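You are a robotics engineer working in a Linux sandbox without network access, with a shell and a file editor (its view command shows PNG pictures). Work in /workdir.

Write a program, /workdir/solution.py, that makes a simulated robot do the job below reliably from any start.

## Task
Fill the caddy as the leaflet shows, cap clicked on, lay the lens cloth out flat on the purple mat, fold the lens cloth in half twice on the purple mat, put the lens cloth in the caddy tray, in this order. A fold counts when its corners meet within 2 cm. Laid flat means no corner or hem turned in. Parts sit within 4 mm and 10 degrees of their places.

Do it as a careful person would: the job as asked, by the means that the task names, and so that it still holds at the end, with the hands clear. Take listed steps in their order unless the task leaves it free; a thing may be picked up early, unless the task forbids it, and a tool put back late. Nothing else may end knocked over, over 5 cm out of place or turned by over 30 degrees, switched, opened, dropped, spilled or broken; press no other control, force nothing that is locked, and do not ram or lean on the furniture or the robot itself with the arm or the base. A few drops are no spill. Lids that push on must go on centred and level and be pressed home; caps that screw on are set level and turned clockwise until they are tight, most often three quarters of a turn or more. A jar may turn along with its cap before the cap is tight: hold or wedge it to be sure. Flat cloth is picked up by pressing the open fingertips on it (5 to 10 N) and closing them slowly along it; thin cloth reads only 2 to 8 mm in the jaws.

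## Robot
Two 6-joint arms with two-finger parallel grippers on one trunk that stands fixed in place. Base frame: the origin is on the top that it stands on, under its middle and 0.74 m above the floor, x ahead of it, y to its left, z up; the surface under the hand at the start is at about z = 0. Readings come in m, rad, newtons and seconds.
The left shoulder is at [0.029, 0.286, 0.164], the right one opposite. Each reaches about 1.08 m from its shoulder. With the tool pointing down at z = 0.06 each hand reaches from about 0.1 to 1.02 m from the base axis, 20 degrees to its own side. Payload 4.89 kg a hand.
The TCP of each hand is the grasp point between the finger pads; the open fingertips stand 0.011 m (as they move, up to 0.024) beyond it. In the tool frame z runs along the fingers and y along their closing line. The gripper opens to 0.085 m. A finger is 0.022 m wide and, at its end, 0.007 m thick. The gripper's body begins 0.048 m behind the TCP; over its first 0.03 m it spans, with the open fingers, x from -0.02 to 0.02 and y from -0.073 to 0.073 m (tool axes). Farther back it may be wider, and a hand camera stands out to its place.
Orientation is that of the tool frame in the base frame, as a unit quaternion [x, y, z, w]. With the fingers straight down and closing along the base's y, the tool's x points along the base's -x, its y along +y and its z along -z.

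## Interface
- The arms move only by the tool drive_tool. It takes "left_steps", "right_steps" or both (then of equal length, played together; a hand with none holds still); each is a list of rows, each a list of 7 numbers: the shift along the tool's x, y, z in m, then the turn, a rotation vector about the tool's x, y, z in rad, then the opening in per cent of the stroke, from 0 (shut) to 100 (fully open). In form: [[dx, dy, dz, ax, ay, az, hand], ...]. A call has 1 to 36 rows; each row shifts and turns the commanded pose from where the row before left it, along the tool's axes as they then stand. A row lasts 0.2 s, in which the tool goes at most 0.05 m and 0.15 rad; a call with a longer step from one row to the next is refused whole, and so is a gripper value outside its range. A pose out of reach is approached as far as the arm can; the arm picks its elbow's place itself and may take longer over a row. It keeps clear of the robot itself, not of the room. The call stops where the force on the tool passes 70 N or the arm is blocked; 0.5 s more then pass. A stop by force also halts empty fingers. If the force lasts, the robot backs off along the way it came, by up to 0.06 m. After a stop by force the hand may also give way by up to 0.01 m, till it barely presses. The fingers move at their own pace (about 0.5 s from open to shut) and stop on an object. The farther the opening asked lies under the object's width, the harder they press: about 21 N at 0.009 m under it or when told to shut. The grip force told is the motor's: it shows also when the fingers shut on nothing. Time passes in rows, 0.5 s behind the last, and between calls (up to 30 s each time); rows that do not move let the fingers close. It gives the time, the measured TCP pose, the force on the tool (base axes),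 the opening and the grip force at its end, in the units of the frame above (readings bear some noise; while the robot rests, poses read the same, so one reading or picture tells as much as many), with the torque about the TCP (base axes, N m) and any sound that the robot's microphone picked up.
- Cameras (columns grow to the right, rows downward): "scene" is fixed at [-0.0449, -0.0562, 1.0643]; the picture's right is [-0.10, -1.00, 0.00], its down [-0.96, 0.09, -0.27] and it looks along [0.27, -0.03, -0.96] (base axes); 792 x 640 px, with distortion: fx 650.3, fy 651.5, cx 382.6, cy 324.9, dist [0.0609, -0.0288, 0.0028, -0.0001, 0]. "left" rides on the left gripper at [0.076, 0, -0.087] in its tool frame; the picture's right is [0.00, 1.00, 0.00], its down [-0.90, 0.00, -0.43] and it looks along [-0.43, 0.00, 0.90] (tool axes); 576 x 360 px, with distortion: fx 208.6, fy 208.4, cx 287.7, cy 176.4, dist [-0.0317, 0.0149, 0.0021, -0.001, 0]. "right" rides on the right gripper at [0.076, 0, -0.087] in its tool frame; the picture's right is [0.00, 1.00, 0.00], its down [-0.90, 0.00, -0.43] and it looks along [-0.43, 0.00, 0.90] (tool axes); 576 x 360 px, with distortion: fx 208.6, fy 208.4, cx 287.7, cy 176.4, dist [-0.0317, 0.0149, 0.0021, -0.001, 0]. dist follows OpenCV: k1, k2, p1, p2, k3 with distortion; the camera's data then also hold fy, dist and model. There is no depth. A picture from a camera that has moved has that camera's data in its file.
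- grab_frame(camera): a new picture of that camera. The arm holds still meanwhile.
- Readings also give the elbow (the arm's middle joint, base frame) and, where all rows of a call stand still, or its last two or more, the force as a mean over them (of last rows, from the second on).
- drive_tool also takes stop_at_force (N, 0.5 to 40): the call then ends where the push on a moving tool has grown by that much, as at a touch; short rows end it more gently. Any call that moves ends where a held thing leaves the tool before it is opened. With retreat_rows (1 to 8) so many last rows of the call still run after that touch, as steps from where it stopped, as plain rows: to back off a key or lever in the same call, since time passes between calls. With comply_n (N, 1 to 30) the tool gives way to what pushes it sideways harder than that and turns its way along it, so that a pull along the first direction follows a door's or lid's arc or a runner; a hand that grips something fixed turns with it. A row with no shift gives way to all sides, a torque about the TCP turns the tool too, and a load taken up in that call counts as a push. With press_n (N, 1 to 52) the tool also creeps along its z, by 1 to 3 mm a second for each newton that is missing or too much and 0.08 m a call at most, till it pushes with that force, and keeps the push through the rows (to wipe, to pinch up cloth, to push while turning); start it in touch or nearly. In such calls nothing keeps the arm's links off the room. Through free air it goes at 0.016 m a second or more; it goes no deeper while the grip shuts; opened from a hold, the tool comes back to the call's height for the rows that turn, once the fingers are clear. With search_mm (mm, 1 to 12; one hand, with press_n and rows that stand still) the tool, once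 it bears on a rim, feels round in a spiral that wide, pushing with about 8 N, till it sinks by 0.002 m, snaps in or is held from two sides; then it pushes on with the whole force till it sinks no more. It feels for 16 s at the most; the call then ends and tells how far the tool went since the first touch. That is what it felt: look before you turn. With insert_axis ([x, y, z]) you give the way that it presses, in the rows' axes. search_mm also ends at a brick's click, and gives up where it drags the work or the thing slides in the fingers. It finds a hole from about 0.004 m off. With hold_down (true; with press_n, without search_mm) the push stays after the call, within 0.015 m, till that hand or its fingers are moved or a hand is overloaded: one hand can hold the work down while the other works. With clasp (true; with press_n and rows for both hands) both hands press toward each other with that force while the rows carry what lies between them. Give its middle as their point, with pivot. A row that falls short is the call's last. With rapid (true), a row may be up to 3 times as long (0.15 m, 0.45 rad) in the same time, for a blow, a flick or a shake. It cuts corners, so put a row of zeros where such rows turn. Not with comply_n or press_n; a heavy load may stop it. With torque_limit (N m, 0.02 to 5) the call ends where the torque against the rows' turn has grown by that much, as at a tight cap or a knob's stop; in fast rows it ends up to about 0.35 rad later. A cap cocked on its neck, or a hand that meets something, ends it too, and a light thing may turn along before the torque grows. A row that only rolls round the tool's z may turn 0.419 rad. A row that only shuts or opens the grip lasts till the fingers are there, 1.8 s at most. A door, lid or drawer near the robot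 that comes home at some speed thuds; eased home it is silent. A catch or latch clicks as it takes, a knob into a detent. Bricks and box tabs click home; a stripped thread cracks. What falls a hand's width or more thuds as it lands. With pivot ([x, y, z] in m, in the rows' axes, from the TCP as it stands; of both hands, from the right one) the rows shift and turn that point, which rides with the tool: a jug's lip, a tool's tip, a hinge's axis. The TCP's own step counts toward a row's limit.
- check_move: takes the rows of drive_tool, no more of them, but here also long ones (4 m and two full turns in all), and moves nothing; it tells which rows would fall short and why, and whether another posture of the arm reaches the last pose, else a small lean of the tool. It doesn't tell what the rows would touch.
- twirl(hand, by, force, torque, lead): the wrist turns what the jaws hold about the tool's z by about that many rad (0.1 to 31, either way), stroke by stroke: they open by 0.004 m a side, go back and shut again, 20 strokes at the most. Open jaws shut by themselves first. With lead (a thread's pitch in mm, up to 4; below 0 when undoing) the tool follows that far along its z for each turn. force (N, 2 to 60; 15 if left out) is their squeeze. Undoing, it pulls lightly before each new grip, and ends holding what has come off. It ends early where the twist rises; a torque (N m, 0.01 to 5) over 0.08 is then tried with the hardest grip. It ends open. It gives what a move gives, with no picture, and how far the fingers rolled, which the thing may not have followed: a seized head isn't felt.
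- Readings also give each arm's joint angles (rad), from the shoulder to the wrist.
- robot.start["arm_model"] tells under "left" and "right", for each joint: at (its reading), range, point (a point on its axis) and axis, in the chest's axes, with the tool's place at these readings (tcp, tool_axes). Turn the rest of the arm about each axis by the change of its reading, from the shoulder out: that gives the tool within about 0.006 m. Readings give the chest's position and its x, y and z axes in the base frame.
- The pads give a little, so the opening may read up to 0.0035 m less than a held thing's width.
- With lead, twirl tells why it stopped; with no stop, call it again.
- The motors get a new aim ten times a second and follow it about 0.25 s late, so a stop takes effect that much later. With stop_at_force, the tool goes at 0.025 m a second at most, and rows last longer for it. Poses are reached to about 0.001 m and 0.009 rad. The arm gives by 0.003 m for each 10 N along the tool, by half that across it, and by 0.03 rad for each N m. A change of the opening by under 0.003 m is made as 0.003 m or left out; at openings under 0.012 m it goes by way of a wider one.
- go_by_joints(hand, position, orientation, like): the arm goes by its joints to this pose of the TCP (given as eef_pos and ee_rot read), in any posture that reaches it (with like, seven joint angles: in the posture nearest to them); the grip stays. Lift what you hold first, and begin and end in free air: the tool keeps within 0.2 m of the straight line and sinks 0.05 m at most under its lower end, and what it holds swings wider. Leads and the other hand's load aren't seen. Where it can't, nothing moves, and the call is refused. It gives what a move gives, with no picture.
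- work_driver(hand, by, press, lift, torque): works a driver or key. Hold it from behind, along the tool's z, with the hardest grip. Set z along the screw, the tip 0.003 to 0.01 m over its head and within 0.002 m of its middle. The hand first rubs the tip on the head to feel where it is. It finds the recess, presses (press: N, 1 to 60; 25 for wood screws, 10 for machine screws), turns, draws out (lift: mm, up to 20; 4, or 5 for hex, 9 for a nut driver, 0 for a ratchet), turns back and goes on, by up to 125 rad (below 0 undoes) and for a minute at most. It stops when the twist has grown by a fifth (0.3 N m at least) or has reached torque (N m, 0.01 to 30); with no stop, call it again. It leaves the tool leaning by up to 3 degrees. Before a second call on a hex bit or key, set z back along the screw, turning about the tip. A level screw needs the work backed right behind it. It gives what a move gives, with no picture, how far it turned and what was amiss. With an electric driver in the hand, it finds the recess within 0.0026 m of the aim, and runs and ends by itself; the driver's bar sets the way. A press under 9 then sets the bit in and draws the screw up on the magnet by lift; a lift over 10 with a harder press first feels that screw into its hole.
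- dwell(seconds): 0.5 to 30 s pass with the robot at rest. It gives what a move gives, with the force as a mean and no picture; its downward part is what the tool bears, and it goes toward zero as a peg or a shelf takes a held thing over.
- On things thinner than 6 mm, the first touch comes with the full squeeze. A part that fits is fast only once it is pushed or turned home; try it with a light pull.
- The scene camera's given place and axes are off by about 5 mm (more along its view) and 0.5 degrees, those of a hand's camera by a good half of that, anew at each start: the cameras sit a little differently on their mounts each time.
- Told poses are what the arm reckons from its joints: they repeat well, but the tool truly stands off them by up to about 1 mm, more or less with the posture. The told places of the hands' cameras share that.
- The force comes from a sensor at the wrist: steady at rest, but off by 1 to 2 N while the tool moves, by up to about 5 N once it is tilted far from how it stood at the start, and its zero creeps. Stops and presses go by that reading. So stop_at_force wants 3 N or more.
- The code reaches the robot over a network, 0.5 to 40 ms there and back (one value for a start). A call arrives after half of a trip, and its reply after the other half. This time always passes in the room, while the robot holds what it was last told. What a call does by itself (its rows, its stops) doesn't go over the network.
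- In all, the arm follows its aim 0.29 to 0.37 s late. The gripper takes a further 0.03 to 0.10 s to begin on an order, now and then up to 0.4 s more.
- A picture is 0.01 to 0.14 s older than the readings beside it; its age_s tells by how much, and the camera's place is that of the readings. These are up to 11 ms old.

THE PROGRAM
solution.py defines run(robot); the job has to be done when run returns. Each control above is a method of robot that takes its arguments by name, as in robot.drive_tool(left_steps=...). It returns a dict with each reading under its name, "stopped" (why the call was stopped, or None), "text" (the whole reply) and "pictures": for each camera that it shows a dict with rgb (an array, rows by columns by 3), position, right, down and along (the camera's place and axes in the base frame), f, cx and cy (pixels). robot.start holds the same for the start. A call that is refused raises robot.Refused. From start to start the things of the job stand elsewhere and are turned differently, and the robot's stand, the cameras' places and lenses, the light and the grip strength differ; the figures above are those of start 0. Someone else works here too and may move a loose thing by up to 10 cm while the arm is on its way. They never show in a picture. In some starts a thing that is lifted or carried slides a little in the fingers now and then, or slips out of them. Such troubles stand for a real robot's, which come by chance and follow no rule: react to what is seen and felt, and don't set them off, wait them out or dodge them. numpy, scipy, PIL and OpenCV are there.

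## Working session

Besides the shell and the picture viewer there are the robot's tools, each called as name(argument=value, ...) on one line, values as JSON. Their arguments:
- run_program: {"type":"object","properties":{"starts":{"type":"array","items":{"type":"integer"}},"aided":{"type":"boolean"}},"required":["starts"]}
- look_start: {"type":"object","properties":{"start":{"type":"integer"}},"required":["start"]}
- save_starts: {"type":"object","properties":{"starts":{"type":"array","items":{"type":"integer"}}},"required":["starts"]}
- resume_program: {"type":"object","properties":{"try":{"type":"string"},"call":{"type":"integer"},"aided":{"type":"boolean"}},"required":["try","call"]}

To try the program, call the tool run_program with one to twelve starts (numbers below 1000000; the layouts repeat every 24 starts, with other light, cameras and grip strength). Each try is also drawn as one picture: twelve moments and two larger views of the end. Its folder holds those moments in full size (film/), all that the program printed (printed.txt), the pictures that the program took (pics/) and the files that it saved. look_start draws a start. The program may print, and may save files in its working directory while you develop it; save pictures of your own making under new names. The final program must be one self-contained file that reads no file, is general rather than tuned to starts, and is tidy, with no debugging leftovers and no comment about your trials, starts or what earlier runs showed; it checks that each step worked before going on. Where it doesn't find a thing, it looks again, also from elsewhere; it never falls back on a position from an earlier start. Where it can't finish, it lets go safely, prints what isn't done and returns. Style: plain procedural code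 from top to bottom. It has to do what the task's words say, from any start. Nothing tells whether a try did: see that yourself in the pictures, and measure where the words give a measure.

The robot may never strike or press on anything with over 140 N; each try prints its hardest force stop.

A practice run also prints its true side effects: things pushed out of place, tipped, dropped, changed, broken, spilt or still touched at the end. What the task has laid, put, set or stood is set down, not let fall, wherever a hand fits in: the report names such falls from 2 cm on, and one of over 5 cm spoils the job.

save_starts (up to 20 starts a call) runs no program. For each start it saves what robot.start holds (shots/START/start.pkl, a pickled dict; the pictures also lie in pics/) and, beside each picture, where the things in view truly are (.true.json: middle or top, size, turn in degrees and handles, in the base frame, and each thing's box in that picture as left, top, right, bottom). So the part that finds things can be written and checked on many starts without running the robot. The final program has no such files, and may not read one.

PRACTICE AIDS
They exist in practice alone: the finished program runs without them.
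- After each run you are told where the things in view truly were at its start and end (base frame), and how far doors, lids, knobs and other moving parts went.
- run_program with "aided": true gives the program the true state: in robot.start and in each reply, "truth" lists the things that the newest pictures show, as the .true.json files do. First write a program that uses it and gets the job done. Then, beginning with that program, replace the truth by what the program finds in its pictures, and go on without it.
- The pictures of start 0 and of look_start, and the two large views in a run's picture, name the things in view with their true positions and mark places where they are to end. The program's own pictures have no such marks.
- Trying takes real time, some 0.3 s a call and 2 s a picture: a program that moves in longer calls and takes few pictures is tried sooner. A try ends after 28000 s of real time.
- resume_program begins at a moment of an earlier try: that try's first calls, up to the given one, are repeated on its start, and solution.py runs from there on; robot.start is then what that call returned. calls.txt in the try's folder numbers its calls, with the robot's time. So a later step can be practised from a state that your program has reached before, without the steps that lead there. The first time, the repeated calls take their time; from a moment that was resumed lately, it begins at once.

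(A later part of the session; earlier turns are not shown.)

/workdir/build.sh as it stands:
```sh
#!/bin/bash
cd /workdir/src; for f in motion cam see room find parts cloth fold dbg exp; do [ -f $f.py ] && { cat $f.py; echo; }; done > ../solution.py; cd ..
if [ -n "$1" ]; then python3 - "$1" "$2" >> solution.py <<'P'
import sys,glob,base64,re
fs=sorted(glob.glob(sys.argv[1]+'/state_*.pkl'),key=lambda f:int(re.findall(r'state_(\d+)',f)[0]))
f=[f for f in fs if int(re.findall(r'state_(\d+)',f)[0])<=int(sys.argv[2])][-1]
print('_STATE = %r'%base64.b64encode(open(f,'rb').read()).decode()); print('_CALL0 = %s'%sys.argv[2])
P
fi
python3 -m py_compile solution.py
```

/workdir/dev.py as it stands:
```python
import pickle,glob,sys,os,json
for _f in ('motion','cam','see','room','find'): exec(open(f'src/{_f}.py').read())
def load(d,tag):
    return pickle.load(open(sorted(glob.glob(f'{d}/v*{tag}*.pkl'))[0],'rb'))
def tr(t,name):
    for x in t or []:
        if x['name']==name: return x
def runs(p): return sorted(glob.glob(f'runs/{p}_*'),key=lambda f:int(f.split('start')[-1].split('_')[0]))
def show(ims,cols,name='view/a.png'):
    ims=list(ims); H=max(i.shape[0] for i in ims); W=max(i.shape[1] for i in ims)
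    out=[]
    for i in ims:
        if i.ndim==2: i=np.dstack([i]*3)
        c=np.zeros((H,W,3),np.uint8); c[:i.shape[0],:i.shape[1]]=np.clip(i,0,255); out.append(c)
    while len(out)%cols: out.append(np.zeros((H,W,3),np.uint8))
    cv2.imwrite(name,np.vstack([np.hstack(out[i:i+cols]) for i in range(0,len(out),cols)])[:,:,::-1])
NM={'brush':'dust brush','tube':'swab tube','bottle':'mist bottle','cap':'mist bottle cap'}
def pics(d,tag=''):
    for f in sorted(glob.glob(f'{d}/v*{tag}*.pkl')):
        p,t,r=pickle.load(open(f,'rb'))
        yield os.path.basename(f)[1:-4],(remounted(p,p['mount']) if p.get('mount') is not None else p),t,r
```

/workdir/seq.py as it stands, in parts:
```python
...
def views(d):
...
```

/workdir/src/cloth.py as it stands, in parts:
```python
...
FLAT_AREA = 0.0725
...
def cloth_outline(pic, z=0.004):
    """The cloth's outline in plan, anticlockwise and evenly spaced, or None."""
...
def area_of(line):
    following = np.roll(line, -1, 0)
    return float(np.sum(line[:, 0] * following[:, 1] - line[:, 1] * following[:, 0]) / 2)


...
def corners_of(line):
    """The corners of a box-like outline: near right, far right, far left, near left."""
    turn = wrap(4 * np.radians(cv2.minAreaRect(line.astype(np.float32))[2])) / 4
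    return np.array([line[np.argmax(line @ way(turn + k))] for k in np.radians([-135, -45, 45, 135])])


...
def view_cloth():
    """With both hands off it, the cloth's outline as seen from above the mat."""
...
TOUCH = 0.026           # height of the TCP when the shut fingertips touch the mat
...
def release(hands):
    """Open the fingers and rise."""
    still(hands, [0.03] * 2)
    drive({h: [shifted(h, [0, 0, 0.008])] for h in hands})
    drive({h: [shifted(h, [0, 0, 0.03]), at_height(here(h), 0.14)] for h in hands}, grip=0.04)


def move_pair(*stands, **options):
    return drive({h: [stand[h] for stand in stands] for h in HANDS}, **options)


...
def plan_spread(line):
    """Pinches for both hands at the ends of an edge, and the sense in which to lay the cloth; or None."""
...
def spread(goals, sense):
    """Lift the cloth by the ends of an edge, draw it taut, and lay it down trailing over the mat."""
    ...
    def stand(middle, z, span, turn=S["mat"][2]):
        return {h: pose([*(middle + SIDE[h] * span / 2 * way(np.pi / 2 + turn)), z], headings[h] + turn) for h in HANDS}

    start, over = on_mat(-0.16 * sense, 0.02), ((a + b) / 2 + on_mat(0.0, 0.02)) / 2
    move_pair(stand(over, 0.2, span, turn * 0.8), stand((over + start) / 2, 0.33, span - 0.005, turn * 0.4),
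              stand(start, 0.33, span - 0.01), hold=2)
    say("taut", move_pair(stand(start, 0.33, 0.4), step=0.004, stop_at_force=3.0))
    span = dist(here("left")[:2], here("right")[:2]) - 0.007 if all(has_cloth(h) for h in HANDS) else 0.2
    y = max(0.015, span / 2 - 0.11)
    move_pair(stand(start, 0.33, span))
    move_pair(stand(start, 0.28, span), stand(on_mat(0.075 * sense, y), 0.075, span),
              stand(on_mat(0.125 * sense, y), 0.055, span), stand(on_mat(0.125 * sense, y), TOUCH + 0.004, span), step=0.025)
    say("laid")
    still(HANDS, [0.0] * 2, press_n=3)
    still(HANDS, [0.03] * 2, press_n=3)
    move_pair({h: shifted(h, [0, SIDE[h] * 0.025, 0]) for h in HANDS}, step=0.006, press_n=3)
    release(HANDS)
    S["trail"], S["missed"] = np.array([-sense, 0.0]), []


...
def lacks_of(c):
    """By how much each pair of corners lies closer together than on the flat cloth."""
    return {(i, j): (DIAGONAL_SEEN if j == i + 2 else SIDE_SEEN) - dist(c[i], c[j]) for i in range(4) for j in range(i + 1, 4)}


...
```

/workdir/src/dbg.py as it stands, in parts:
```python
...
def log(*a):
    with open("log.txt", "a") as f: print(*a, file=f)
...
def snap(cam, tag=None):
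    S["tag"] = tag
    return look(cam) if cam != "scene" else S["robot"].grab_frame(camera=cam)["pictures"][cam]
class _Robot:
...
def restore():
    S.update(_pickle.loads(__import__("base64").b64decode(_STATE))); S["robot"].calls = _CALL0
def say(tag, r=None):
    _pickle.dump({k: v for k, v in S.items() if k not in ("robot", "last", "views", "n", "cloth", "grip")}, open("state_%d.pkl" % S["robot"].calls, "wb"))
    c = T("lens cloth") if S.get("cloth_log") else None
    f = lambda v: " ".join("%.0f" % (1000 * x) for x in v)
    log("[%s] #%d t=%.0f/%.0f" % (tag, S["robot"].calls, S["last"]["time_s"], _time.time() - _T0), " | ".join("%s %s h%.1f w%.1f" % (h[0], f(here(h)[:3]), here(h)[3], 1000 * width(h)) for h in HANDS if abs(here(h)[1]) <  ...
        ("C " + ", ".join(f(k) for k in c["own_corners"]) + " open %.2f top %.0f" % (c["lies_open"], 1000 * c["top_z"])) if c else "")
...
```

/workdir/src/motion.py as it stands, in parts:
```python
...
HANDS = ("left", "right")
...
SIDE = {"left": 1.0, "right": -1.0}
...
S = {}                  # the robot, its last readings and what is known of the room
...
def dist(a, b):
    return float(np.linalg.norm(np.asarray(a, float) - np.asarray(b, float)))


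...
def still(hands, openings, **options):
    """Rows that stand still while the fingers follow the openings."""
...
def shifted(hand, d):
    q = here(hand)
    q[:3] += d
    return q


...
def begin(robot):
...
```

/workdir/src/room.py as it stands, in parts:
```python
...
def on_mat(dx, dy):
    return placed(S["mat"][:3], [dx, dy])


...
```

View /workdir/view/a.png

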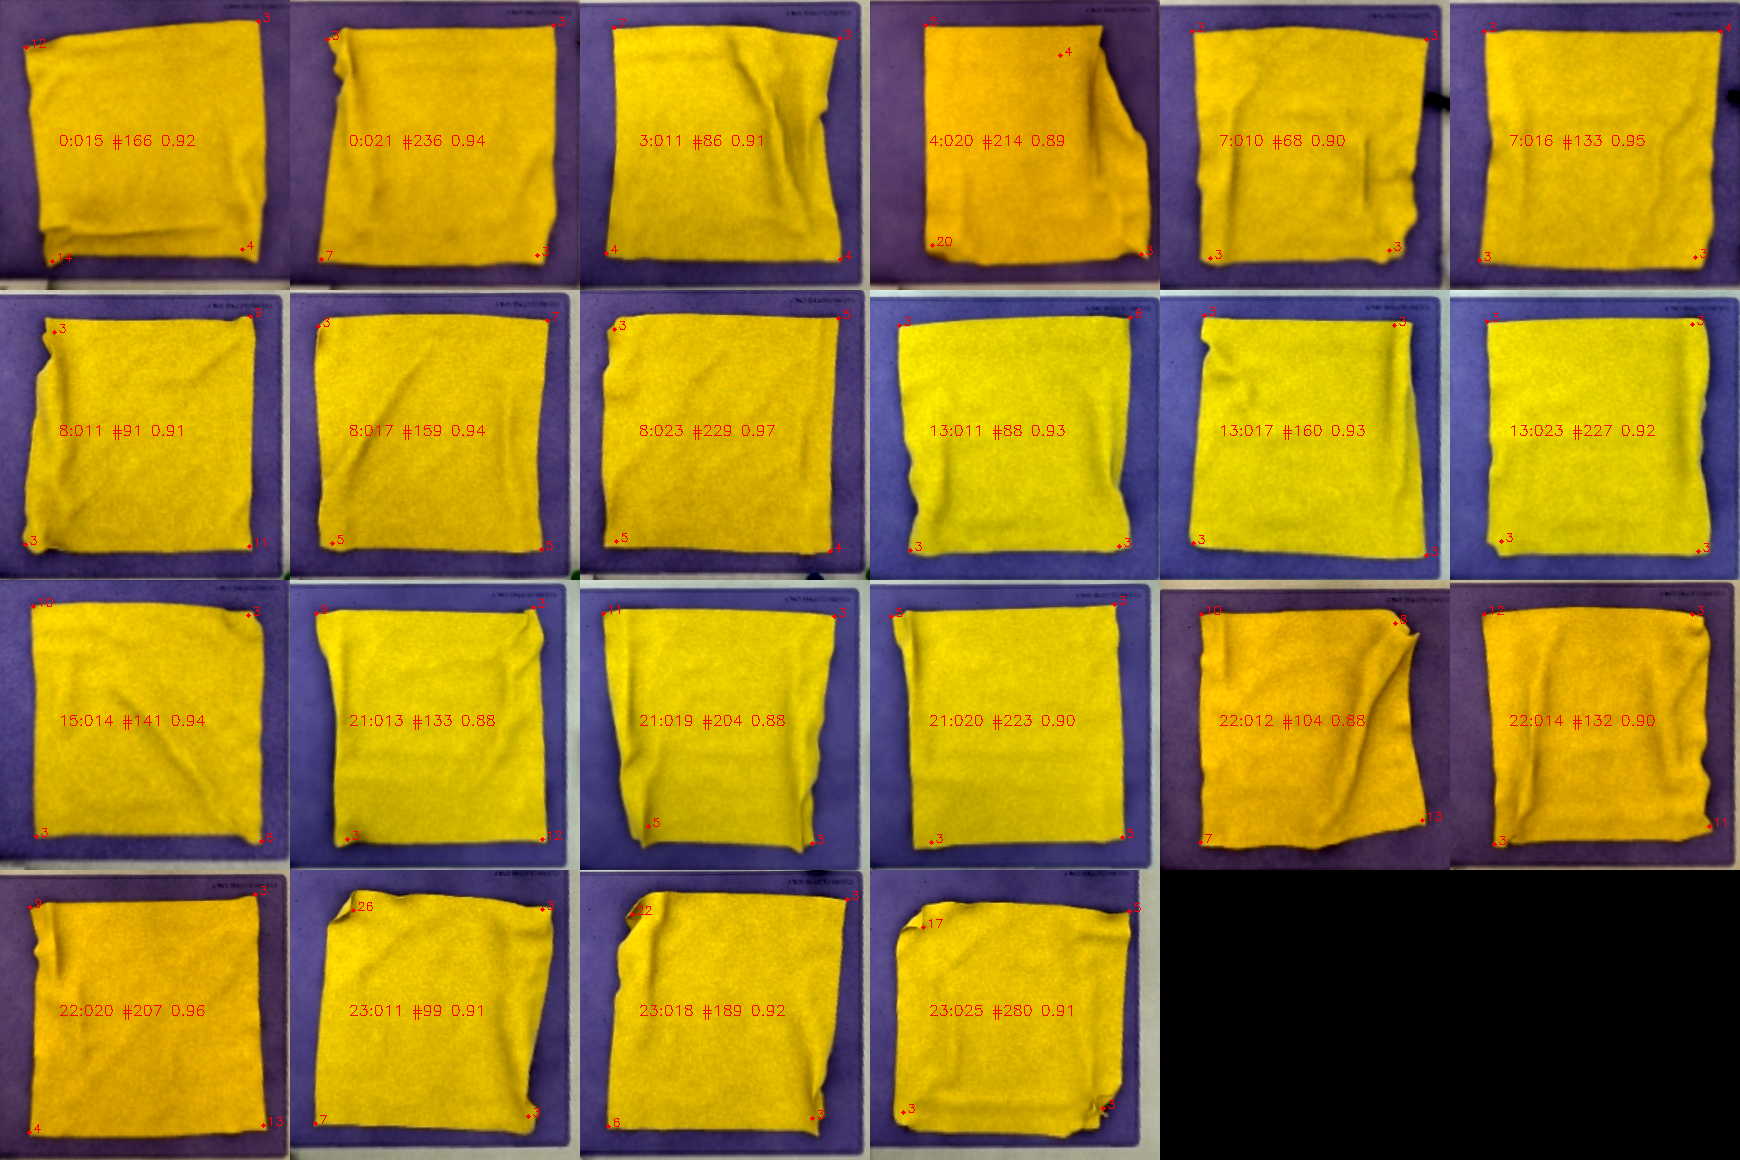

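```bash
cd /workdir
python3 - <<'E'
import re
s=open('src/cloth.py').read()
a=s.index('    move_pair(stand(start, 0.28, span), stand(on_mat(0.075'); b=s.index('    S["trail"], S["missed"] = np.array([-sense')
s=s[:a]+'    lay_variant(stand, start, span, sense, y)\n'+s[b:]
open('src/cloth.py','w').write(s)
E
cat > src/exp.py <<'E'
def both(tag):
    snap("left", tag); snap("right", tag); say(tag)


def lay_variant(stand, start, span, sense, y):
    both("k0")
    move_pair(stand(start, 0.28, span), stand(on_mat(0.075 * sense, y), 0.075, span), stand(on_mat(0.125 * sense, y), 0.055, span), step=0.025)
    both("k1")
    move_pair(stand(on_mat(0.125 * sense, y), TOUCH + 0.004, span - S["in"]), step=0.01)
    both("k2")
    still(HANDS, [0.0] * 2, press_n=3)
    still(HANDS, [0.03] * 2, press_n=3)
    both("k3")
    move_pair({h: shifted(h, [0, SIDE[h] * (0.025 + S["in"] / 2), 0]) for h in HANDS}, step=0.006, press_n=3)
    both("k4")
    release(HANDS)


def run(robot):
    begin(_Robot(robot)); restore()
    S["missed"], S["trail"] = [], np.array([-1.0, 0.0])
    try:
        for S["in"] in (0.0, 0.06):
            line = view_cloth()
            spread(*plan_spread(line))
        view_cloth()
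    except Trouble as e:
        print("TROUBLE", e)
    say("end")
E
./build.sh runs/021_start13 133
```

```text
(no output)
```

resume_program(try="runs/021_start13", call=133, aided=true)

```text
start 13: the program ran to its end; ended at 350 s after 65 calls; force stops 0; side effects: none; picture: runs/034_start13/film.png
truly, at the start (base frame, m): dust brush middle [0.601, 0.299, 0.007], turned 33.0 degrees; swab tube middle [0.399, 0.284, 0.036], turned 16.0 degrees; mist bottle middle [0.251, 0.243, 0.05], turned 100.0 degrees; mist bottle cap middle [0.323, 0.232, 0.013], turned 168.0 degrees; lens cloth middle [0.09, 0.184, 0.017], its own corners [[0.184, 0.16, 0.006], [0.163, 0.239, 0.011], [0.002, 0.163, 0.001], [0.094, 0.082, 0.001]], 26% lying open; purple mat top [0.38, 0.01, 0.002], turned -90.0 degrees; caddy tray top [0.322, -0.282, 0.004], turned -90.0 degrees; leaflet middle [0.645, -0.35, 0.133], turned -90.0 degrees; thumb nut middle [0.485, 0.49, 0.009], turned -90.0 degrees; cleaning caddy middle [0.35, -0.282, 0.01], turned -90.0 degrees; thumb nut middle [0.485, 0.542, 0.009], turned -90.0 degrees; top pad middle [0.42, 0.465, 0.006], turned -90.0 degrees; leaflet middle [0.637, 0.68, 0.133], turned -90.0 degrees; thumb nut middle [0.485, 0.594, 0.009], turned -90.0 degrees; new screen middle [0.42, 0.608, 0.01], turned -90.0 degrees; thumb nut middle [0.485, 0.646, 0.009], turned -90.0 degrees
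truly, at the end (base frame, m): dust brush middle [0.601, 0.299, 0.007], turned 33.0 degrees; swab tube middle [0.399, 0.284, 0.036], turned 16.0 degrees; mist bottle middle [0.251, 0.243, 0.05], turned 100.0 degrees; mist bottle cap middle [0.323, 0.232, 0.013], turned 168.0 degrees; lens cloth middle [0.381, 0.017, 0.007], its own corners [[0.25, 0.158, 0.003], [0.255, -0.115, 0.009], [0.517, -0.116, 0.003], [0.514, 0.107, 0.003]], 87% lying open; purple mat top [0.38, 0.01, 0.002], turned -90.0 degrees; caddy tray top [0.322, -0.282, 0.004], turned -90.0 degrees; top pad middle [0.42, 0.465, 0.006], turned -90.0 degrees; thumb nut middle [0.485, 0.49, 0.009], turned -90.0 degrees; thumb nut middle [0.485, 0.542, 0.009], turned -90.0 degrees; pressure plate middle [0.295, 0.48, 0.02], turned -90.0 degrees; thumb nut middle [0.485, 0.594, 0.009], turned -90.0 degrees; new screen middle [0.42, 0.608, 0.01], turned -90.0 degrees; thumb nut middle [0.485, 0.646, 0.009], turned -90.0 degrees; leaflet middle [0.637, 0.68, 0.133], turned -90.0 degrees; press base middle [0.3, 0.68, 0.035], turned -90.0 degrees
```

```bash
cd /workdir && cut -c1-230 runs/034_start13/log.txt; cat > /tmp/t3.py <<'E'
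exec(open('dev.py').read())
d=runs(sys.argv[1])[0]
ims={'left':[],'right':[]}
for n,p,t,r in pics(d,'_k'):
    im=cv2.resize(p['rgb'][110:290,168:408],(360,270),interpolation=cv2.INTER_CUBIC); cv2.putText(im,n,(3,14),0,0.5,(255,0,0),1); ims[n.split('_')[1]].append(im)
k=int(sys.argv[2]); out=[]
for i in range(0,len(ims['left']),k): out+=ims['left'][i:i+k]+ims['right'][i:i+k]
show(out,k)
E
python3 /tmp/t3.py 034 5
```

```text
[view] #135 t=264/5 l 462 389 300 h-1.6 w85.3 | r 371 9 360 h0.0 w85.3  C 253 154 3, 253 -120 3, 514 -130 3, 521 143 3 open 0.95 top 22
   area 0.947 lacks [14, 13, 0, 3, 4, 8]
plan 1.2 -1
[pinch] #141 t=280/60 l 264 119 46 h-3.2 w0.0 | r 262 -87 47 h3.2 w2.9  C 251 143 3, 253 -92 8, 514 -130 3, 521 143 3 open 0.92 top 34
[pinch] #146 t=291/112 l 263 117 46 h-3.2 w2.9 | r 262 -85 47 h3.2 w2.9  C 250 123 7, 253 -88 9, 514 -130 3, 521 143 3 open 0.90 top 35
[taut] #148 t=296/137 l 541 127 330 h-3.2 w2.3 | r 541 -72 329 h3.2 w2.9 stopped in row 3 (left hand): the force on the tool changed by as much C 529 134 290, 531 -73 290, 514 -97 79, 551 146 68 open 0.16 top 316
[k0] #151 t=297/144 l 541 124 331 h-3.2 w2.3 | r 540 -69 329 h3.2 w2.9  C 529 132 292, 531 -70 290, 543 -99 77, 552 142 70 open 0.19 top 317
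[k1] #154 t=301/174 l 256 120 54 h-3.2 w2.3 | r 256 -72 53 h3.2 w2.9  C 245 128 15, 247 -74 14, 516 -115 3, 516 154 3 open 0.88 top 41
[k2] #157 t=303/183 l 255 120 30 h-3.2 w2.3 | r 257 -71 33 h3.2 w2.9  C 243 134 3, 246 -74 2, 516 -115 3, 515 153 3 open 0.89 top 23
[k3] #161 t=305/197 l 256 120 28 h-3.2 w30.4 | r 256 -72 33 h3.2 w29.6  C 248 147 3, 245 -79 4, 516 -115 3, 515 153 3 open 0.90 top 29
[k4] #164 t=307/206 l 256 144 27 h-3.2 w30.4 | r 255 -97 28 h3.2 w29.9  C 248 163 3, 252 -93 3, 515 -115 3, 515 153 3 open 0.92 top 22
[view] #169 t=316/225 l 463 389 299 h-1.6 w85.3 | r 371 9 359 h-0.0 w85.3  C 248 159 3, 253 -91 5, 515 -115 3, 515 153 3 open 0.92 top 25
   area 0.925 lacks [4, 26, 26, 8, 6, 7]
plan 2.4 1
[pinch] #175 t=327/258 l 508 116 45 h0.1 w2.3 | r 507 -77 46 h-0.1 w2.1  C 249 157 3, 259 -94 4, 521 -88 17, 518 122 7 open 0.87 top 32
[taut] #177 t=331/277 l 220 121 329 h0.1 w2.3 | r 222 -64 331 h-0.1 w2.1 stopped in row 3 (right hand): the force on the tool changed by as muc C 189 153 70, 184 -94 74, 239 -61 296, 230 129 292 open 0.17 top 316
[k0] #180 t=332/285 l 221 120 330 h0.1 w2.3 | r 220 -61 329 h-0.1 w2.1  C 189 155 71, 173 -91 73, 238 -59 294, 231 127 292 open 0.17 top 317
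[k1] #183 t=336/310 l 506 110 54 h0.1 w2.3 | r 505 -67 54 h-0.1 w2.1  C 245 157 3, 247 -116 9, 517 -80 28, 516 115 16 open 0.86 top 41
[k2] #186 t=338/319 l 506 85 31 h0.1 w2.3 | r 505 -38 30 h-0.1 w2.1  C 250 158 3, 255 -116 8, 521 -49 6, 515 100 3 open 0.80 top 26
[k3] #190 t=340/335 l 506 87 29 h0.1 w29.6 | r 506 -40 28 h-0.1 w29.6  C 250 158 3, 255 -115 9, 521 -63 3, 516 105 3 open 0.82 top 28
[k4] #193 t=343/350 l 506 137 28 h0.1 w30.7 | r 506 -90 27 h-0.1 w30.4  C 250 158 3, 255 -115 9, 521 -111 3, 515 107 3 open 0.88 top 28
[view] #198 t=350/369 l 462 389 301 h-1.6 w85.3 | r 371 8 360 h0.0 w85.3  C 250 158 3, 255 -115 9, 517 -116 3, 514 107 3 open 0.87 top 29
   area 0.868 lacks [15, 30, 3, 27, 6, 5]
[end] #198 t=350/369 l 462 389 301 h-1.6 w85.3 | r 371 8 360 h0.0 w85.3  C 250 158 3, 255 -115 9, 517 -116 3, 514 107 3 open 0.87 top 29
```

View /workdir/view/a.png

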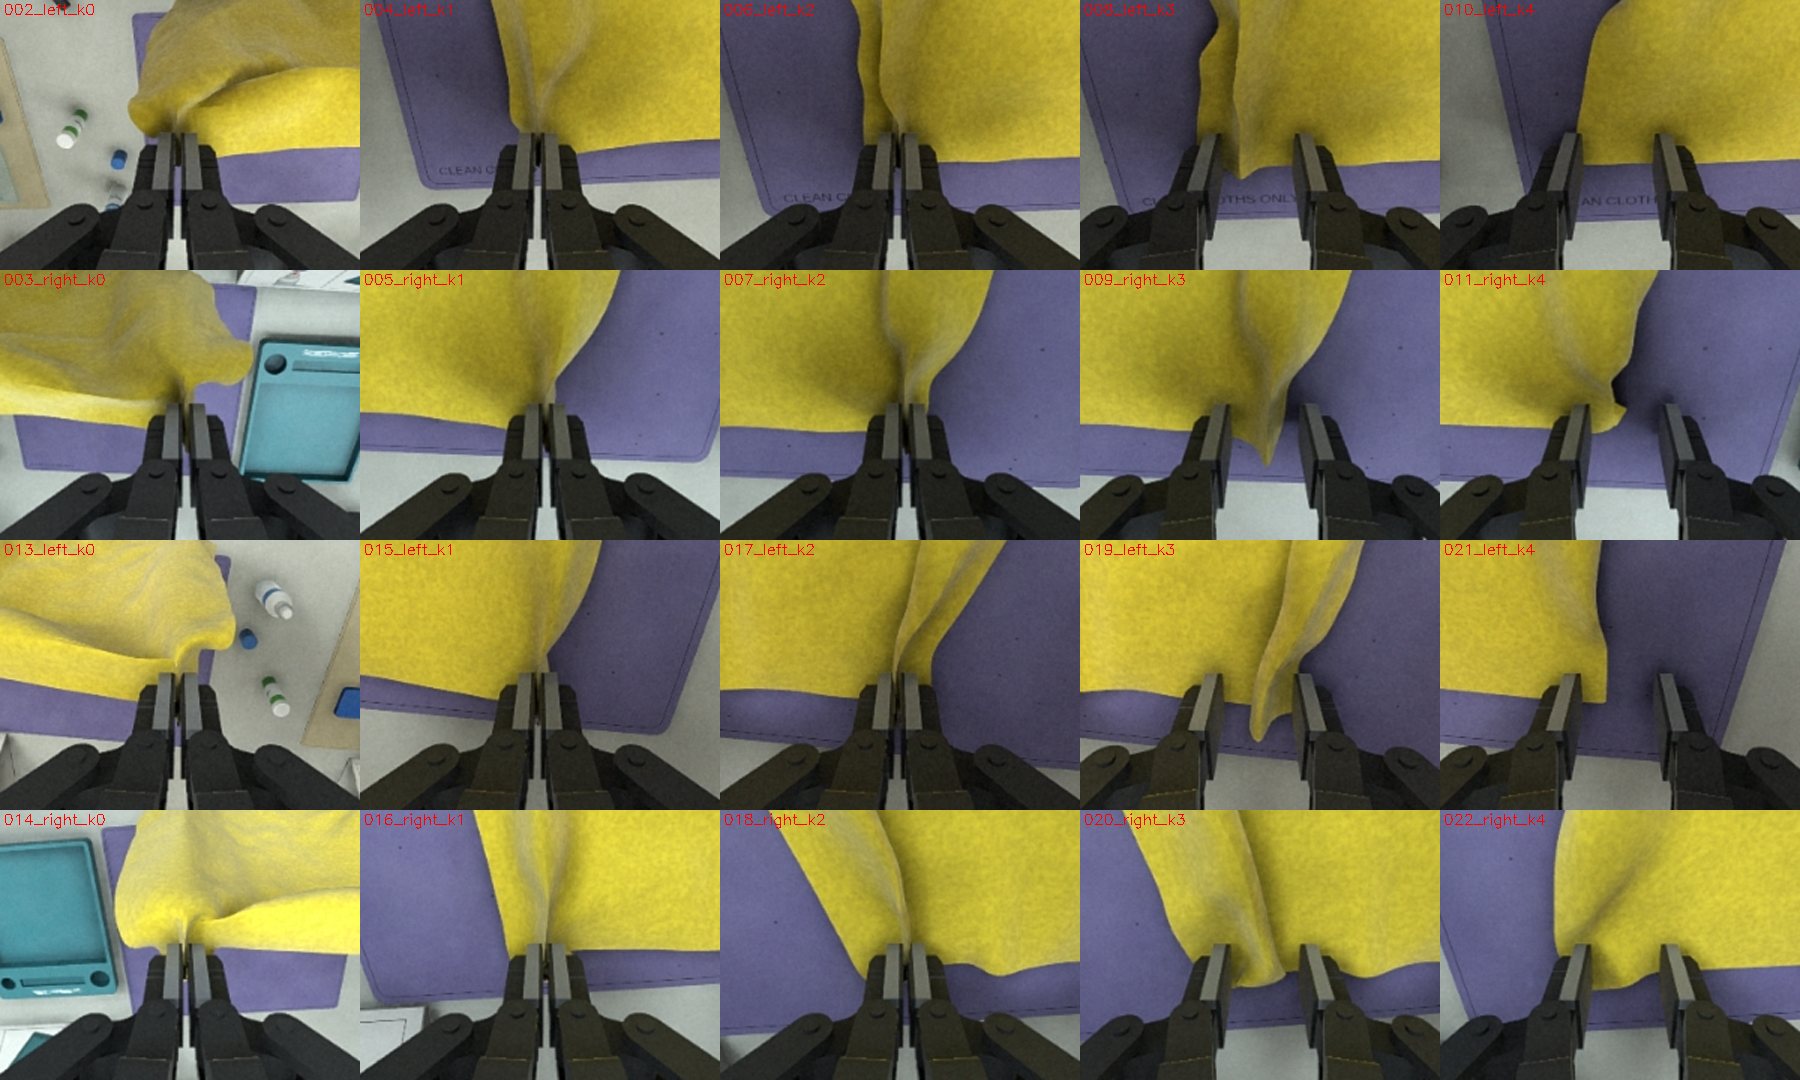

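```bash
cd /workdir && cat > /tmp/t4.py <<'E'
exec(open('seq.py').read().split("if __name__")[0])
for f in ('parts','cloth'): exec(open(f'src/{f}.py').read())
def blunt(line,i):
    fits=[]
    for sense in (1,-1):
        pts=line[(i+sense*np.arange(9,26))%len(line)]
        m=pts.mean(0); u=np.linalg.svd(pts-m)[2][0]; fits.append((m,u))
    (m1,u1),(m2,u2)=fits
    s=np.linalg.solve(np.c_[u1,-u2],m2-m1); x=m1+s[0]*u1
    return x, np.linalg.norm(line-x,axis=1).min()
rows=[]
for d in runs('033'):
    S['mat']=pickle.load(open(sorted(glob.glob(d+'/state_*.pkl'))[-1],'rb'))['mat']
    for a,k,n,p,t in views(d):
        T=tr(t,'lens cloth')
        if T['lies_open']<0.935: continue
        line=cloth_outline(p); c=corners_of(line); oc=np.array(T['own_corners'])
        oc=oc[[np.argmin(np.linalg.norm(oc[:,:2]-x,axis=1)) for x in c]]
        ins=[1000*cv2.pointPolygonTest(line.astype(np.float32),(float(x),float(y)),True) for x,y,_ in oc]
        bl=[1000*blunt(line,np.argmin(np.linalg.norm(line-x,axis=1)))[1] for x in c]
        tl=[1000*((.389 if j==i+2 else .275)-dist(oc[i,:2],oc[j,:2])) for i in range(4) for j in range(i+1,4)]
        rows.append((max(tl),'%2s:%s %.2f a%.3f true %s seen %s in %s blunt %s'%(d.split('start')[-1],n[:3],T['lies_open'],area_of(line)/FLAT_AREA,np.round(tl).astype(int),np.round(1000*np.array(list(lacks_of(c).values()))).astype(int),np.round(ins).astype(int),np.round(bl).astype(int))))
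for r in sorted(rows): print(r[1])
E
python3 /tmp/t4.py
```

```text
 3:013 0.97 a0.985 true [-1  1 -1  0 -1  2] seen [-4  0  0  0 -2  0] in [-5 -4 -7 -8] blunt [4 2 3 4]
22:019 0.99 a0.991 true [1 6 8 3 3 2] seen [-2  0  4  2  3  0] in [-4 -5 -3 -8] blunt [5 3 1 7]
 3:012 0.96 a0.973 true [ 3  9  2  2 -2  4] seen [ 0  8  3  2 -3  2] in [-5 -4 -7 -8] blunt [3 4 3 5]
22:021 0.98 a0.985 true [11 12  7  2  3  1] seen [ 8  5  5 -1  1 -4] in [-4 -4 -2 -7] blunt [3 6 2 3]
15:017 0.98 a0.995 true [-1  3 11  2 12  9] seen [-2  3  6  5  2 -1] in [-5 -6 -9  2] blunt [ 0  7  8 13]
15:016 0.97 a0.982 true [ 3 12 15  4 12 12] seen [ 2  8  8  7  1 -2] in [-3 -7 -7  4] blunt [ 3  8  4 12]
22:020 0.96 a0.963 true [11 15 11  1  3  4] seen [ 6  9 10 -1  1  0] in [-5 -5 -2 -7] blunt [5 1 5 4]
 7:018 0.99 a1.003 true [ 1 16 -1 14  2 12] seen [ 2  1 -3  9  2 -4] in [-6 -7  6 -6] blunt [ 3  3 11  3]
 7:019 0.99 a1.002 true [ 0 17 -1 13  1 13] seen [ 0  3 -2 10  1 -3] in [-6 -7  6 -6] blunt [ 4  3 10  2]
 7:020 0.99 a1.002 true [ 0 17 -1 13  1 13] seen [ 1  4 -2 10  0 -4] in [-7 -7  6 -5] blunt [3 2 9 4]
 7:021 0.99 a1.001 true [ 0 17 -1 13  1 13] seen [ 0  4 -3  8  0  0] in [-6 -8  6 -5] blunt [ 5  4 10  1]
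22:017 0.95 a0.957 true [ 3  7 13 14 18  5] seen [ 0  2  8 13 16  5] in [-3 -5 -5 -6] blunt [5 5 3 7]
15:015 1.00 a0.990 true [ 2 11 18  2 14 12] seen [ 0  6 10  4  1 -4] in [-3 -7 -6  5] blunt [ 3  8  4 12]
 0:023 0.98 a0.991 true [ 4 18  3 13  3 10] seen [ 0  3  2  9  0 -6] in [-4 -5  4 -6] blunt [5 3 9 3]
 0:024 0.99 a0.997 true [ 4 20  3 12  1 11] seen [ 2  4  1  7 -1 -4] in [-5 -5  5 -6] blunt [ 4  7 11  6]
 8:024 0.98 a0.996 true [16 11  8 23 21 -2] seen [-1  0  6 11  6 -6] in [ 2  3 -5 -5] blunt [10  2  6  0]
 0:022 0.98 a0.977 true [ 8 23  6 13  4 10] seen [ 5  7  4  7  0 -4] in [-4 -4  4 -6] blunt [5 2 7 4]
13:016 0.96 a0.959 true [ 1 14  1 25  9  5] seen [ 3  5 -2 12  9  6] in [-5 -6 -1 -7] blunt [2 6 7 4]
 7:017 0.96 a0.974 true [ 7 26 -2 14  0 16] seen [ 5 11 -1  9  0  3] in [-7 -8  7 -5] blunt [6 5 8 2]
13:014 0.95 a0.950 true [ 8 23  5 26  9  6] seen [ 7 12  6 12  8  5] in [-4 -5 -2 -7] blunt [3 3 7 2]
 8:020 0.95 a0.959 true [18 16  6 26 22  4] seen [11 11  6 12 11  2] in [-3 -1 -6 -5] blunt [6 6 7 2]
 8:021 0.95 a0.959 true [18 16  6 26 22  4] seen [11 12  6 12 10  3] in [-3  0 -6 -5] blunt [5 6 6 2]
 8:022 0.96 a0.963 true [18 16  6 26 23  4] seen [ 7 10  9 11 11  3] in [-4  0 -6 -5] blunt [5 7 7 2]
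 8:019 0.95 a0.956 true [18 17  6 26 22  5] seen [ 8 12  9 12 10  2] in [-3 -1 -6 -4] blunt [6 6 8 2]
 8:023 0.97 a0.970 true [26 26 13 24 20  2] seen [ 6 15 11 10  4  0] in [ 3  4 -7 -5] blunt [9 3 7 2]
 7:016 0.95 a0.970 true [ 6 27 -2 22 -1  8] seen [ 7 14 -2 15 -1 -1] in [-7 -8  7 -6] blunt [4 2 5 3]
 8:018 0.95 a0.955 true [19 17  6 27 23  5] seen [ 8 14  8 16 11  3] in [-4  0 -7 -4] blunt [8 9 8 3]
13:013 0.95 a0.951 true [ 9 23  5 27 11  6] seen [ 8 13  4 13  9  6] in [-5 -4 -2 -8] blunt [3 5 8 4]
13:012 0.95 a0.945 true [10 23  5 27 11  6] seen [ 8 13  6 15 10  4] in [-5 -4 -2 -8] blunt [ 3 10  7  3]
 8:026 0.98 a0.986 true [17 10  8 27 26 -3] seen [ 5  2  6 13 13 -2] in [ 1  0 -7 -5] blunt [11  3  7  1]
 8:025 0.98 a0.994 true [17 11  8 27 26 -2] seen [ 3  1  7 14 13 -4] in [ 1  1 -6 -5] blunt [9 5 8 1]
 0:017 0.98 a1.001 true [ 1 28  4 25  0  8] seen [-2  9  0 12 -4 -2] in [-3 -5  6 -5] blunt [1 5 1 6]
13:015 0.95 a0.958 true [ 0 15  1 28 10  6] seen [ 2  5  0 15  9  4] in [-5 -5 -1 -7] blunt [3 4 5 3]
 8:027 0.98 a0.988 true [16 14  6 29 20 -3] seen [ 5  9  6 16  7 -3] in [-1  1 -8 -5] blunt [9 6 4 3]
 8:017 0.94 a0.946 true [19 18  6 29 25  6] seen [ 7 15  8 17 10  5] in [-4  3 -7 -4] blunt [6 9 7 2]
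15:014 0.94 a0.946 true [ 5  6 23 12 30 11] seen [ 4  2 12 13 21  4] in [-3 -6 -7  2] blunt [2 4 2 6]
23:016 0.95 a0.955 true [18 33 21 10 15 19] seen [14  9  1  3 13 13] in [ 4 -5  3 -5] blunt [ 7  4 20  3]
 0:018 0.98 a0.996 true [ 6 34  4 29  2 10] seen [ 2 15 -1 17 -2 -1] in [-3 -4  9 -5] blunt [2 5 4 4]
 0:019 0.98 a0.998 true [ 5 34  4 29  1 10] seen [ 1 15  0 16 -3  1] in [-3 -4  8 -5] blunt [2 3 3 5]
 0:021 0.94 a0.952 true [17 36 11 21  3  5] seen [ 8 22 12 13 -1 -4] in [-5 -4  4 -6] blunt [6 4 1 3]
13:019 0.95 a0.962 true [ 7  3 34  2 37 12] seen [ 9  3 19  2 16 -3] in [-6 -5 -9 12] blunt [5 8 5 8]
13:018 0.95 a0.958 true [ 7  5 37  2 38 13] seen [ 7  4 21  1 16 -1] in [-4 -4 -8 12] blunt [ 6  6  6 10]
13:020 0.95 a0.960 true [ 7  3 35  2 38 13] seen [ 5  2 20  2 16 -2] in [-5 -3 -8 12] blunt [10  6  3  7]
13:021 0.95 a0.961 true [ 7  2 34  2 38 12] seen [ 4  1 20  3 16 -3] in [-5 -3 -8 11] blunt [10  4  2  7]
13:022 0.96 a0.965 true [ 7  2 34  2 38 12] seen [ 4  1 19  2 16 -1] in [-4 -3 -9 11] blunt [9 8 5 9]
 0:020 0.97 a0.993 true [ 7 40  3 32  2 15] seen [ 3 17  1 20 -1  0] in [-3 -5 12 -5] blunt [2 2 3 5]
23:015 0.95 a0.960 true [18 40 18 14 12 22] seen [12 13  0  8  9 12] in [ 5 -4  4 -6] blunt [10  5 23  3]
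 0:016 0.94 a0.954 true [25 41  2 28  4  7] seen [23 23  1 14  2 -3] in [-3 -6  7 -5] blunt [ 3 11  1  3]
 8:015 0.95 a0.960 true [28 41 39  8 13 -2] seen [ 7 16 26  7  9 -5] in [10 -5 -5 -4] blunt [3 2 2 3]
 8:016 0.95 a0.960 true [28 41 37  8 12 -1] seen [ 3 17 25 12  9 -2] in [10 -6 -6 -5] blunt [4 1 3 2]
23:013 0.95 a0.959 true [18 42 18 19 13 22] seen [12 13 -1 14 10  9] in [ 4 -5  6 -6] blunt [ 9  4 18  3]
 8:014 0.95 a0.957 true [29 41 42  7 15 -3] seen [ 3 15 31 11 13 -5] in [12 -6 -7 -5] blunt [4 0 3 4]
23:014 0.95 a0.964 true [18 43 18 15 10 23] seen [14 15 -1  8  7 10] in [ 5 -4  5 -5] blunt [ 8  5 20  4]
13:027 0.94 a0.957 true [ 8 19 31 45 55 19] seen [ 6  9 17 21 23  3] in [-6  6  1 11] blunt [ 1 13  9  8]
23:012 0.94 a0.951 true [21 60 18 25  5 25] seen [14 28  0 22  2  6] in [ 7 -5  5 -5] blunt [ 9  1 17  4]
```

```bash
cd /workdir && cat > /tmp/t5.py <<'E'
import glob,re,collections
cnt=collections.Counter()
for d in sorted(glob.glob('runs/%s_*'%__import__('sys').argv[1])):
    L=open(d+'/log.txt').read().split('\n'); k=0; prev=None; kind='out'
    for l in L:
        if l.startswith('plan'): kind='spread'; prev=None
        elif l.startswith('STAGE flat'): kind='fold1'; prev=None
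        elif l.startswith('VARIANT'): kind='fold2'; prev=None
        elif l.startswith('[view]'): kind='out'; prev=None
        if l.startswith('[pinch]') and kind!='out':
            w=[float(x) for x in re.findall(r' w(-?[\d.]+)',l)]; k=1 if prev is None else k+1
            for i,x in enumerate(w):
                if prev is None or prev[i]<0.8: cnt[kind,k,x>0.8]+=1
            prev=w
        if l.startswith('[taut]') or l.startswith('[laid]'):
            for x in re.findall(r' w(-?[\d.]+)',l): cnt[kind,l[1:5],float(x)>0.8]+=1
for k in sorted(cnt,key=str): print(k,cnt[k],end='; ')
E
python3 /tmp/t5.py 033; echo; grep -h -A3 -B8 "row 17" runs/033_start15/log.txt | cut -c1-220;  grep -h -A12 "STAGE fold2" runs/033_start{0,3,15}/log.txt | cut -c1-220
```

```text
('fold1', 'laid', True) 10; ('fold1', 1, True) 10; ('fold2', 'laid', False) 1; ('fold2', 'laid', True) 9; ('fold2', 1, True) 10; ('spread', 'laid', False) 2; ('spread', 'laid', True) 128; ('spread', 'taut', False) 2; ('spread', 'taut', True) 128; ('spread', 1, False) 14; ('spread', 1, True) 116; ('spread', 2, False) 1; ('spread', 2, True) 13; ('spread', 3, True) 1; 
[drawn] #207 t=407/1929 l 325 4 74 h0.0 w39.6 | r 322 -147 75 h-0.0 w40.4  C 429 -205 3, 416 -205 5, 413 69 11, 409 56 8 open 0.51 top 16
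strips [11. 10.] widths [144.6, 140.0]
[strip] #210 t=416/1941 l 461 289 300 h-1.6 w85.2 | r 373 -68 100 h3.2 w85.2  C 429 -205 3, 416 -205 5, 413 69 11, 409 56 8 open 0.51 top 16
STAGE strip True
VARIANT (0.3, 0.002)
[pinch] #217 t=432/1977 l 424 -65 46 h-3.1 w1.6 | r 302 -73 48 h0.1 w2.0  C 433 -191 3, 410 -194 4, 407 59 12, 406 46 9 open 0.46 top 37
[held] #219 t=432/1980 l 424 -65 46 h-3.1 w1.6 | r 302 -73 48 h0.1 w2.0  C 433 -191 3, 410 -194 4, 407 59 12, 406 46 9 open 0.46 top 37
[hang] #220 t=435/1998 l 421 18 171 h-3.1 w1.6 | r 299 20 170 h-0.0 w2.0  C 414 7 12, 394 12 15, 399 44 17, 404 46 27 open 0.11 top 159
  #221 t=440 STOP stopped in row 17 (left hand): the held thing left the tool; the commanded pose is now the measured one []
[laid] #221 t=440/2024 l 421 -150 30 h-3.2 w0.0 | r 299 -150 32 h-0.0 w2.0  C 418 -17 7, 401 -16 3, 397 -16 12, 405 -29 16 open 0.25 top 41
[view] #226 t=446/2043 l 460 289 301 h-1.6 w85.2 | r 370 -91 360 h-0.0 w85.2  C 419 -16 7, 402 -16 3, 398 -15 11, 406 -28 15 open 0.25 top 35
   area 0.240 lacks [141, 195, 149, 143, 203, 132]
STAGE fold2 27
  check: right hand would fall short: row 15, 16, 17, 18 (row 15: the arm would meet the robot's body; short by 0.046 m and 0.0 rad; no clear posture reaches t
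  check: right hand would fall short: row 16, 17, 18 (row 16: the arm would meet the robot's body; short by 0.008 m and 0.0 rad; no clear posture reaches the l
grip z 0.0076
[swept] #337 t=645/2471 l 302 -97 28 h-3.2 w12.3  C 360 9 3, 355 10 11, 379 25 4, 376 23 3 open 0.25 top 29
[ 0.  -0.7  1.9]
[shut] #338 t=646/2476 l 302 -95 29 h-3.2 w8.0  C 360 9 3, 356 10 11, 379 25 4, 376 23 3 open 0.24 top 29
[ 0.5 -1.   1.4]
[gripped] #339 t=647/2479 l 302 -95 49 h-3.2 w7.2  C 360 9 3, 355 10 11, 379 25 4, 375 23 3 open 0.24 top 43
[in tray] #341 t=654/2510 l 270 -390 36 h-3.1 w7.2  C 313 -264 5, 306 -281 12, 324 -254 15, 325 -258 13 open 0.25 top 33
[tray] #347 t=667/2537 l 411 339 300 h-1.6 w40.5 | r 341 -335 240 h-0.0 w85.1  C 313 -264 5, 306 -281 12, 324 -254 14, 325 -258 13 open 0.26 top 32
STAGE tray 32
[end] #347 t=667/2537 l 411 339 300 h-1.6 w40.5 | r 341 -335 240 h-0.0 w85.1  C 313 -264 5, 306 -281 12, 324 -254 14, 325 -258 13 open 0.26 top 32
--
STAGE fold2 13
grip z 0.0071
[swept] #170 t=352/1650 r 358 -153 28 h-0.0 w11.9  C 419 -27 9, 425 -39 3, 427 -29 6, 429 -28 7 open 0.24 top 31
[-2.  -1.4 -0.6]
[shut] #171 t=353/1655 r 357 -152 29 h-0.0 w2.3  C 419 -26 9, 425 -39 3, 428 -29 6, 429 -28 7 open 0.24 top 33
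[-1.6 -1.  -0.5]
[gripped] #172 t=354/1660 r 357 -152 49 h-0.0 w2.3  C 420 -26 10, 425 -39 3, 428 -29 6, 429 -27 7 open 0.23 top 40
[in tray] #174 t=361/1698 r 323 -442 34 h0.0 w2.3  C 389 -319 11, 389 -322 5, 392 -311 7, 394 -311 11 open 0.25 top 29
[tray] #180 t=373/1721 l 462 291 303 h-1.6 w85.1 | r 391 -384 240 h-0.0 w85.1  C 389 -317 11, 389 -322 5, 392 -311 7, 394 -311 10 open 0.26 top 30
STAGE tray 12
[end] #180 t=373/1721 l 462 291 303 h-1.6 w85.1 | r 391 -384 240 h-0.0 w85.1  C 389 -317 11, 389 -322 5, 392 -311 7, 394 -311 10 open 0.26 top 30
--
STAGE fold2 21
grip z 0.0074
[swept] #237 t=477/2090 r 349 -145 28 h0.0 w11.6  C 419 -16 7, 402 -16 3, 398 -14 10, 406 -27 15 open 0.24 top 35
[0.  0.5 0.6]
[shut] #238 t=478/2096 r 349 -143 32 h0.0 w3.6  C 419 -16 7, 402 -16 3, 399 -14 10, 407 -26 15 open 0.24 top 34
[ 1.4 -1.3  7.2]
[gripped] #239 t=479/2103 r 348 -142 49 h0.0 w2.8  C 419 -18 7, 402 -18 3, 399 -16 11, 407 -29 15 open 0.23 top 39
[in tray] #241 t=486/2142 r 323 -440 38 h-0.0 w2.8  C 395 -322 9, 377 -324 5, 379 -323 15, 384 -334 17 open 0.24 top 37
[tray] #247 t=500/2172 l 459 288 302 h-1.6 w85.2 | r 390 -383 240 h0.0 w85.2  C 395 -323 9, 377 -324 5, 380 -323 14, 385 -333 17 open 0.26 top 34
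STAGE tray 18
[end] #247 t=500/2172 l 459 288 302 h-1.6 w85.2 | r 390 -383 240 h0.0 w85.2  C 395 -323 9, 377 -324 5, 380 -323 14, 385 -333 17 open 0.26 top 34
```

```bash
cd /workdir && cat > /tmp/t6.py <<'E'
exec(open('dev.py').read())
ims=[]
for d in runs(sys.argv[1]):
    P=list(pics(d,''))
    sel=[x for x in P if 'sideY' in x[0] or 'sideX' in x[0] or 'tray' in x[0] or 'grip' in x[0]]
    if not sel: continue
    k=[i for i,x in enumerate(P) if 'sideY' in x[0]][0]
    row=[P[k-4],P[k-3]]+sel[:4]
    for n,p,t,r in row:
        im=cv2.resize(p['rgb'][10:260,100:476],(330,220),interpolation=cv2.INTER_AREA); cv2.putText(im,d.split('start')[-1]+':'+n,(3,14),0,0.45,(255,0,0),1); ims.append(im)
    ims+=[np.zeros((220,330,3),np.uint8)]*(6-len(row))
show(ims,6)
E
python3 /tmp/t6.py 033
```

```text
(no output)
```

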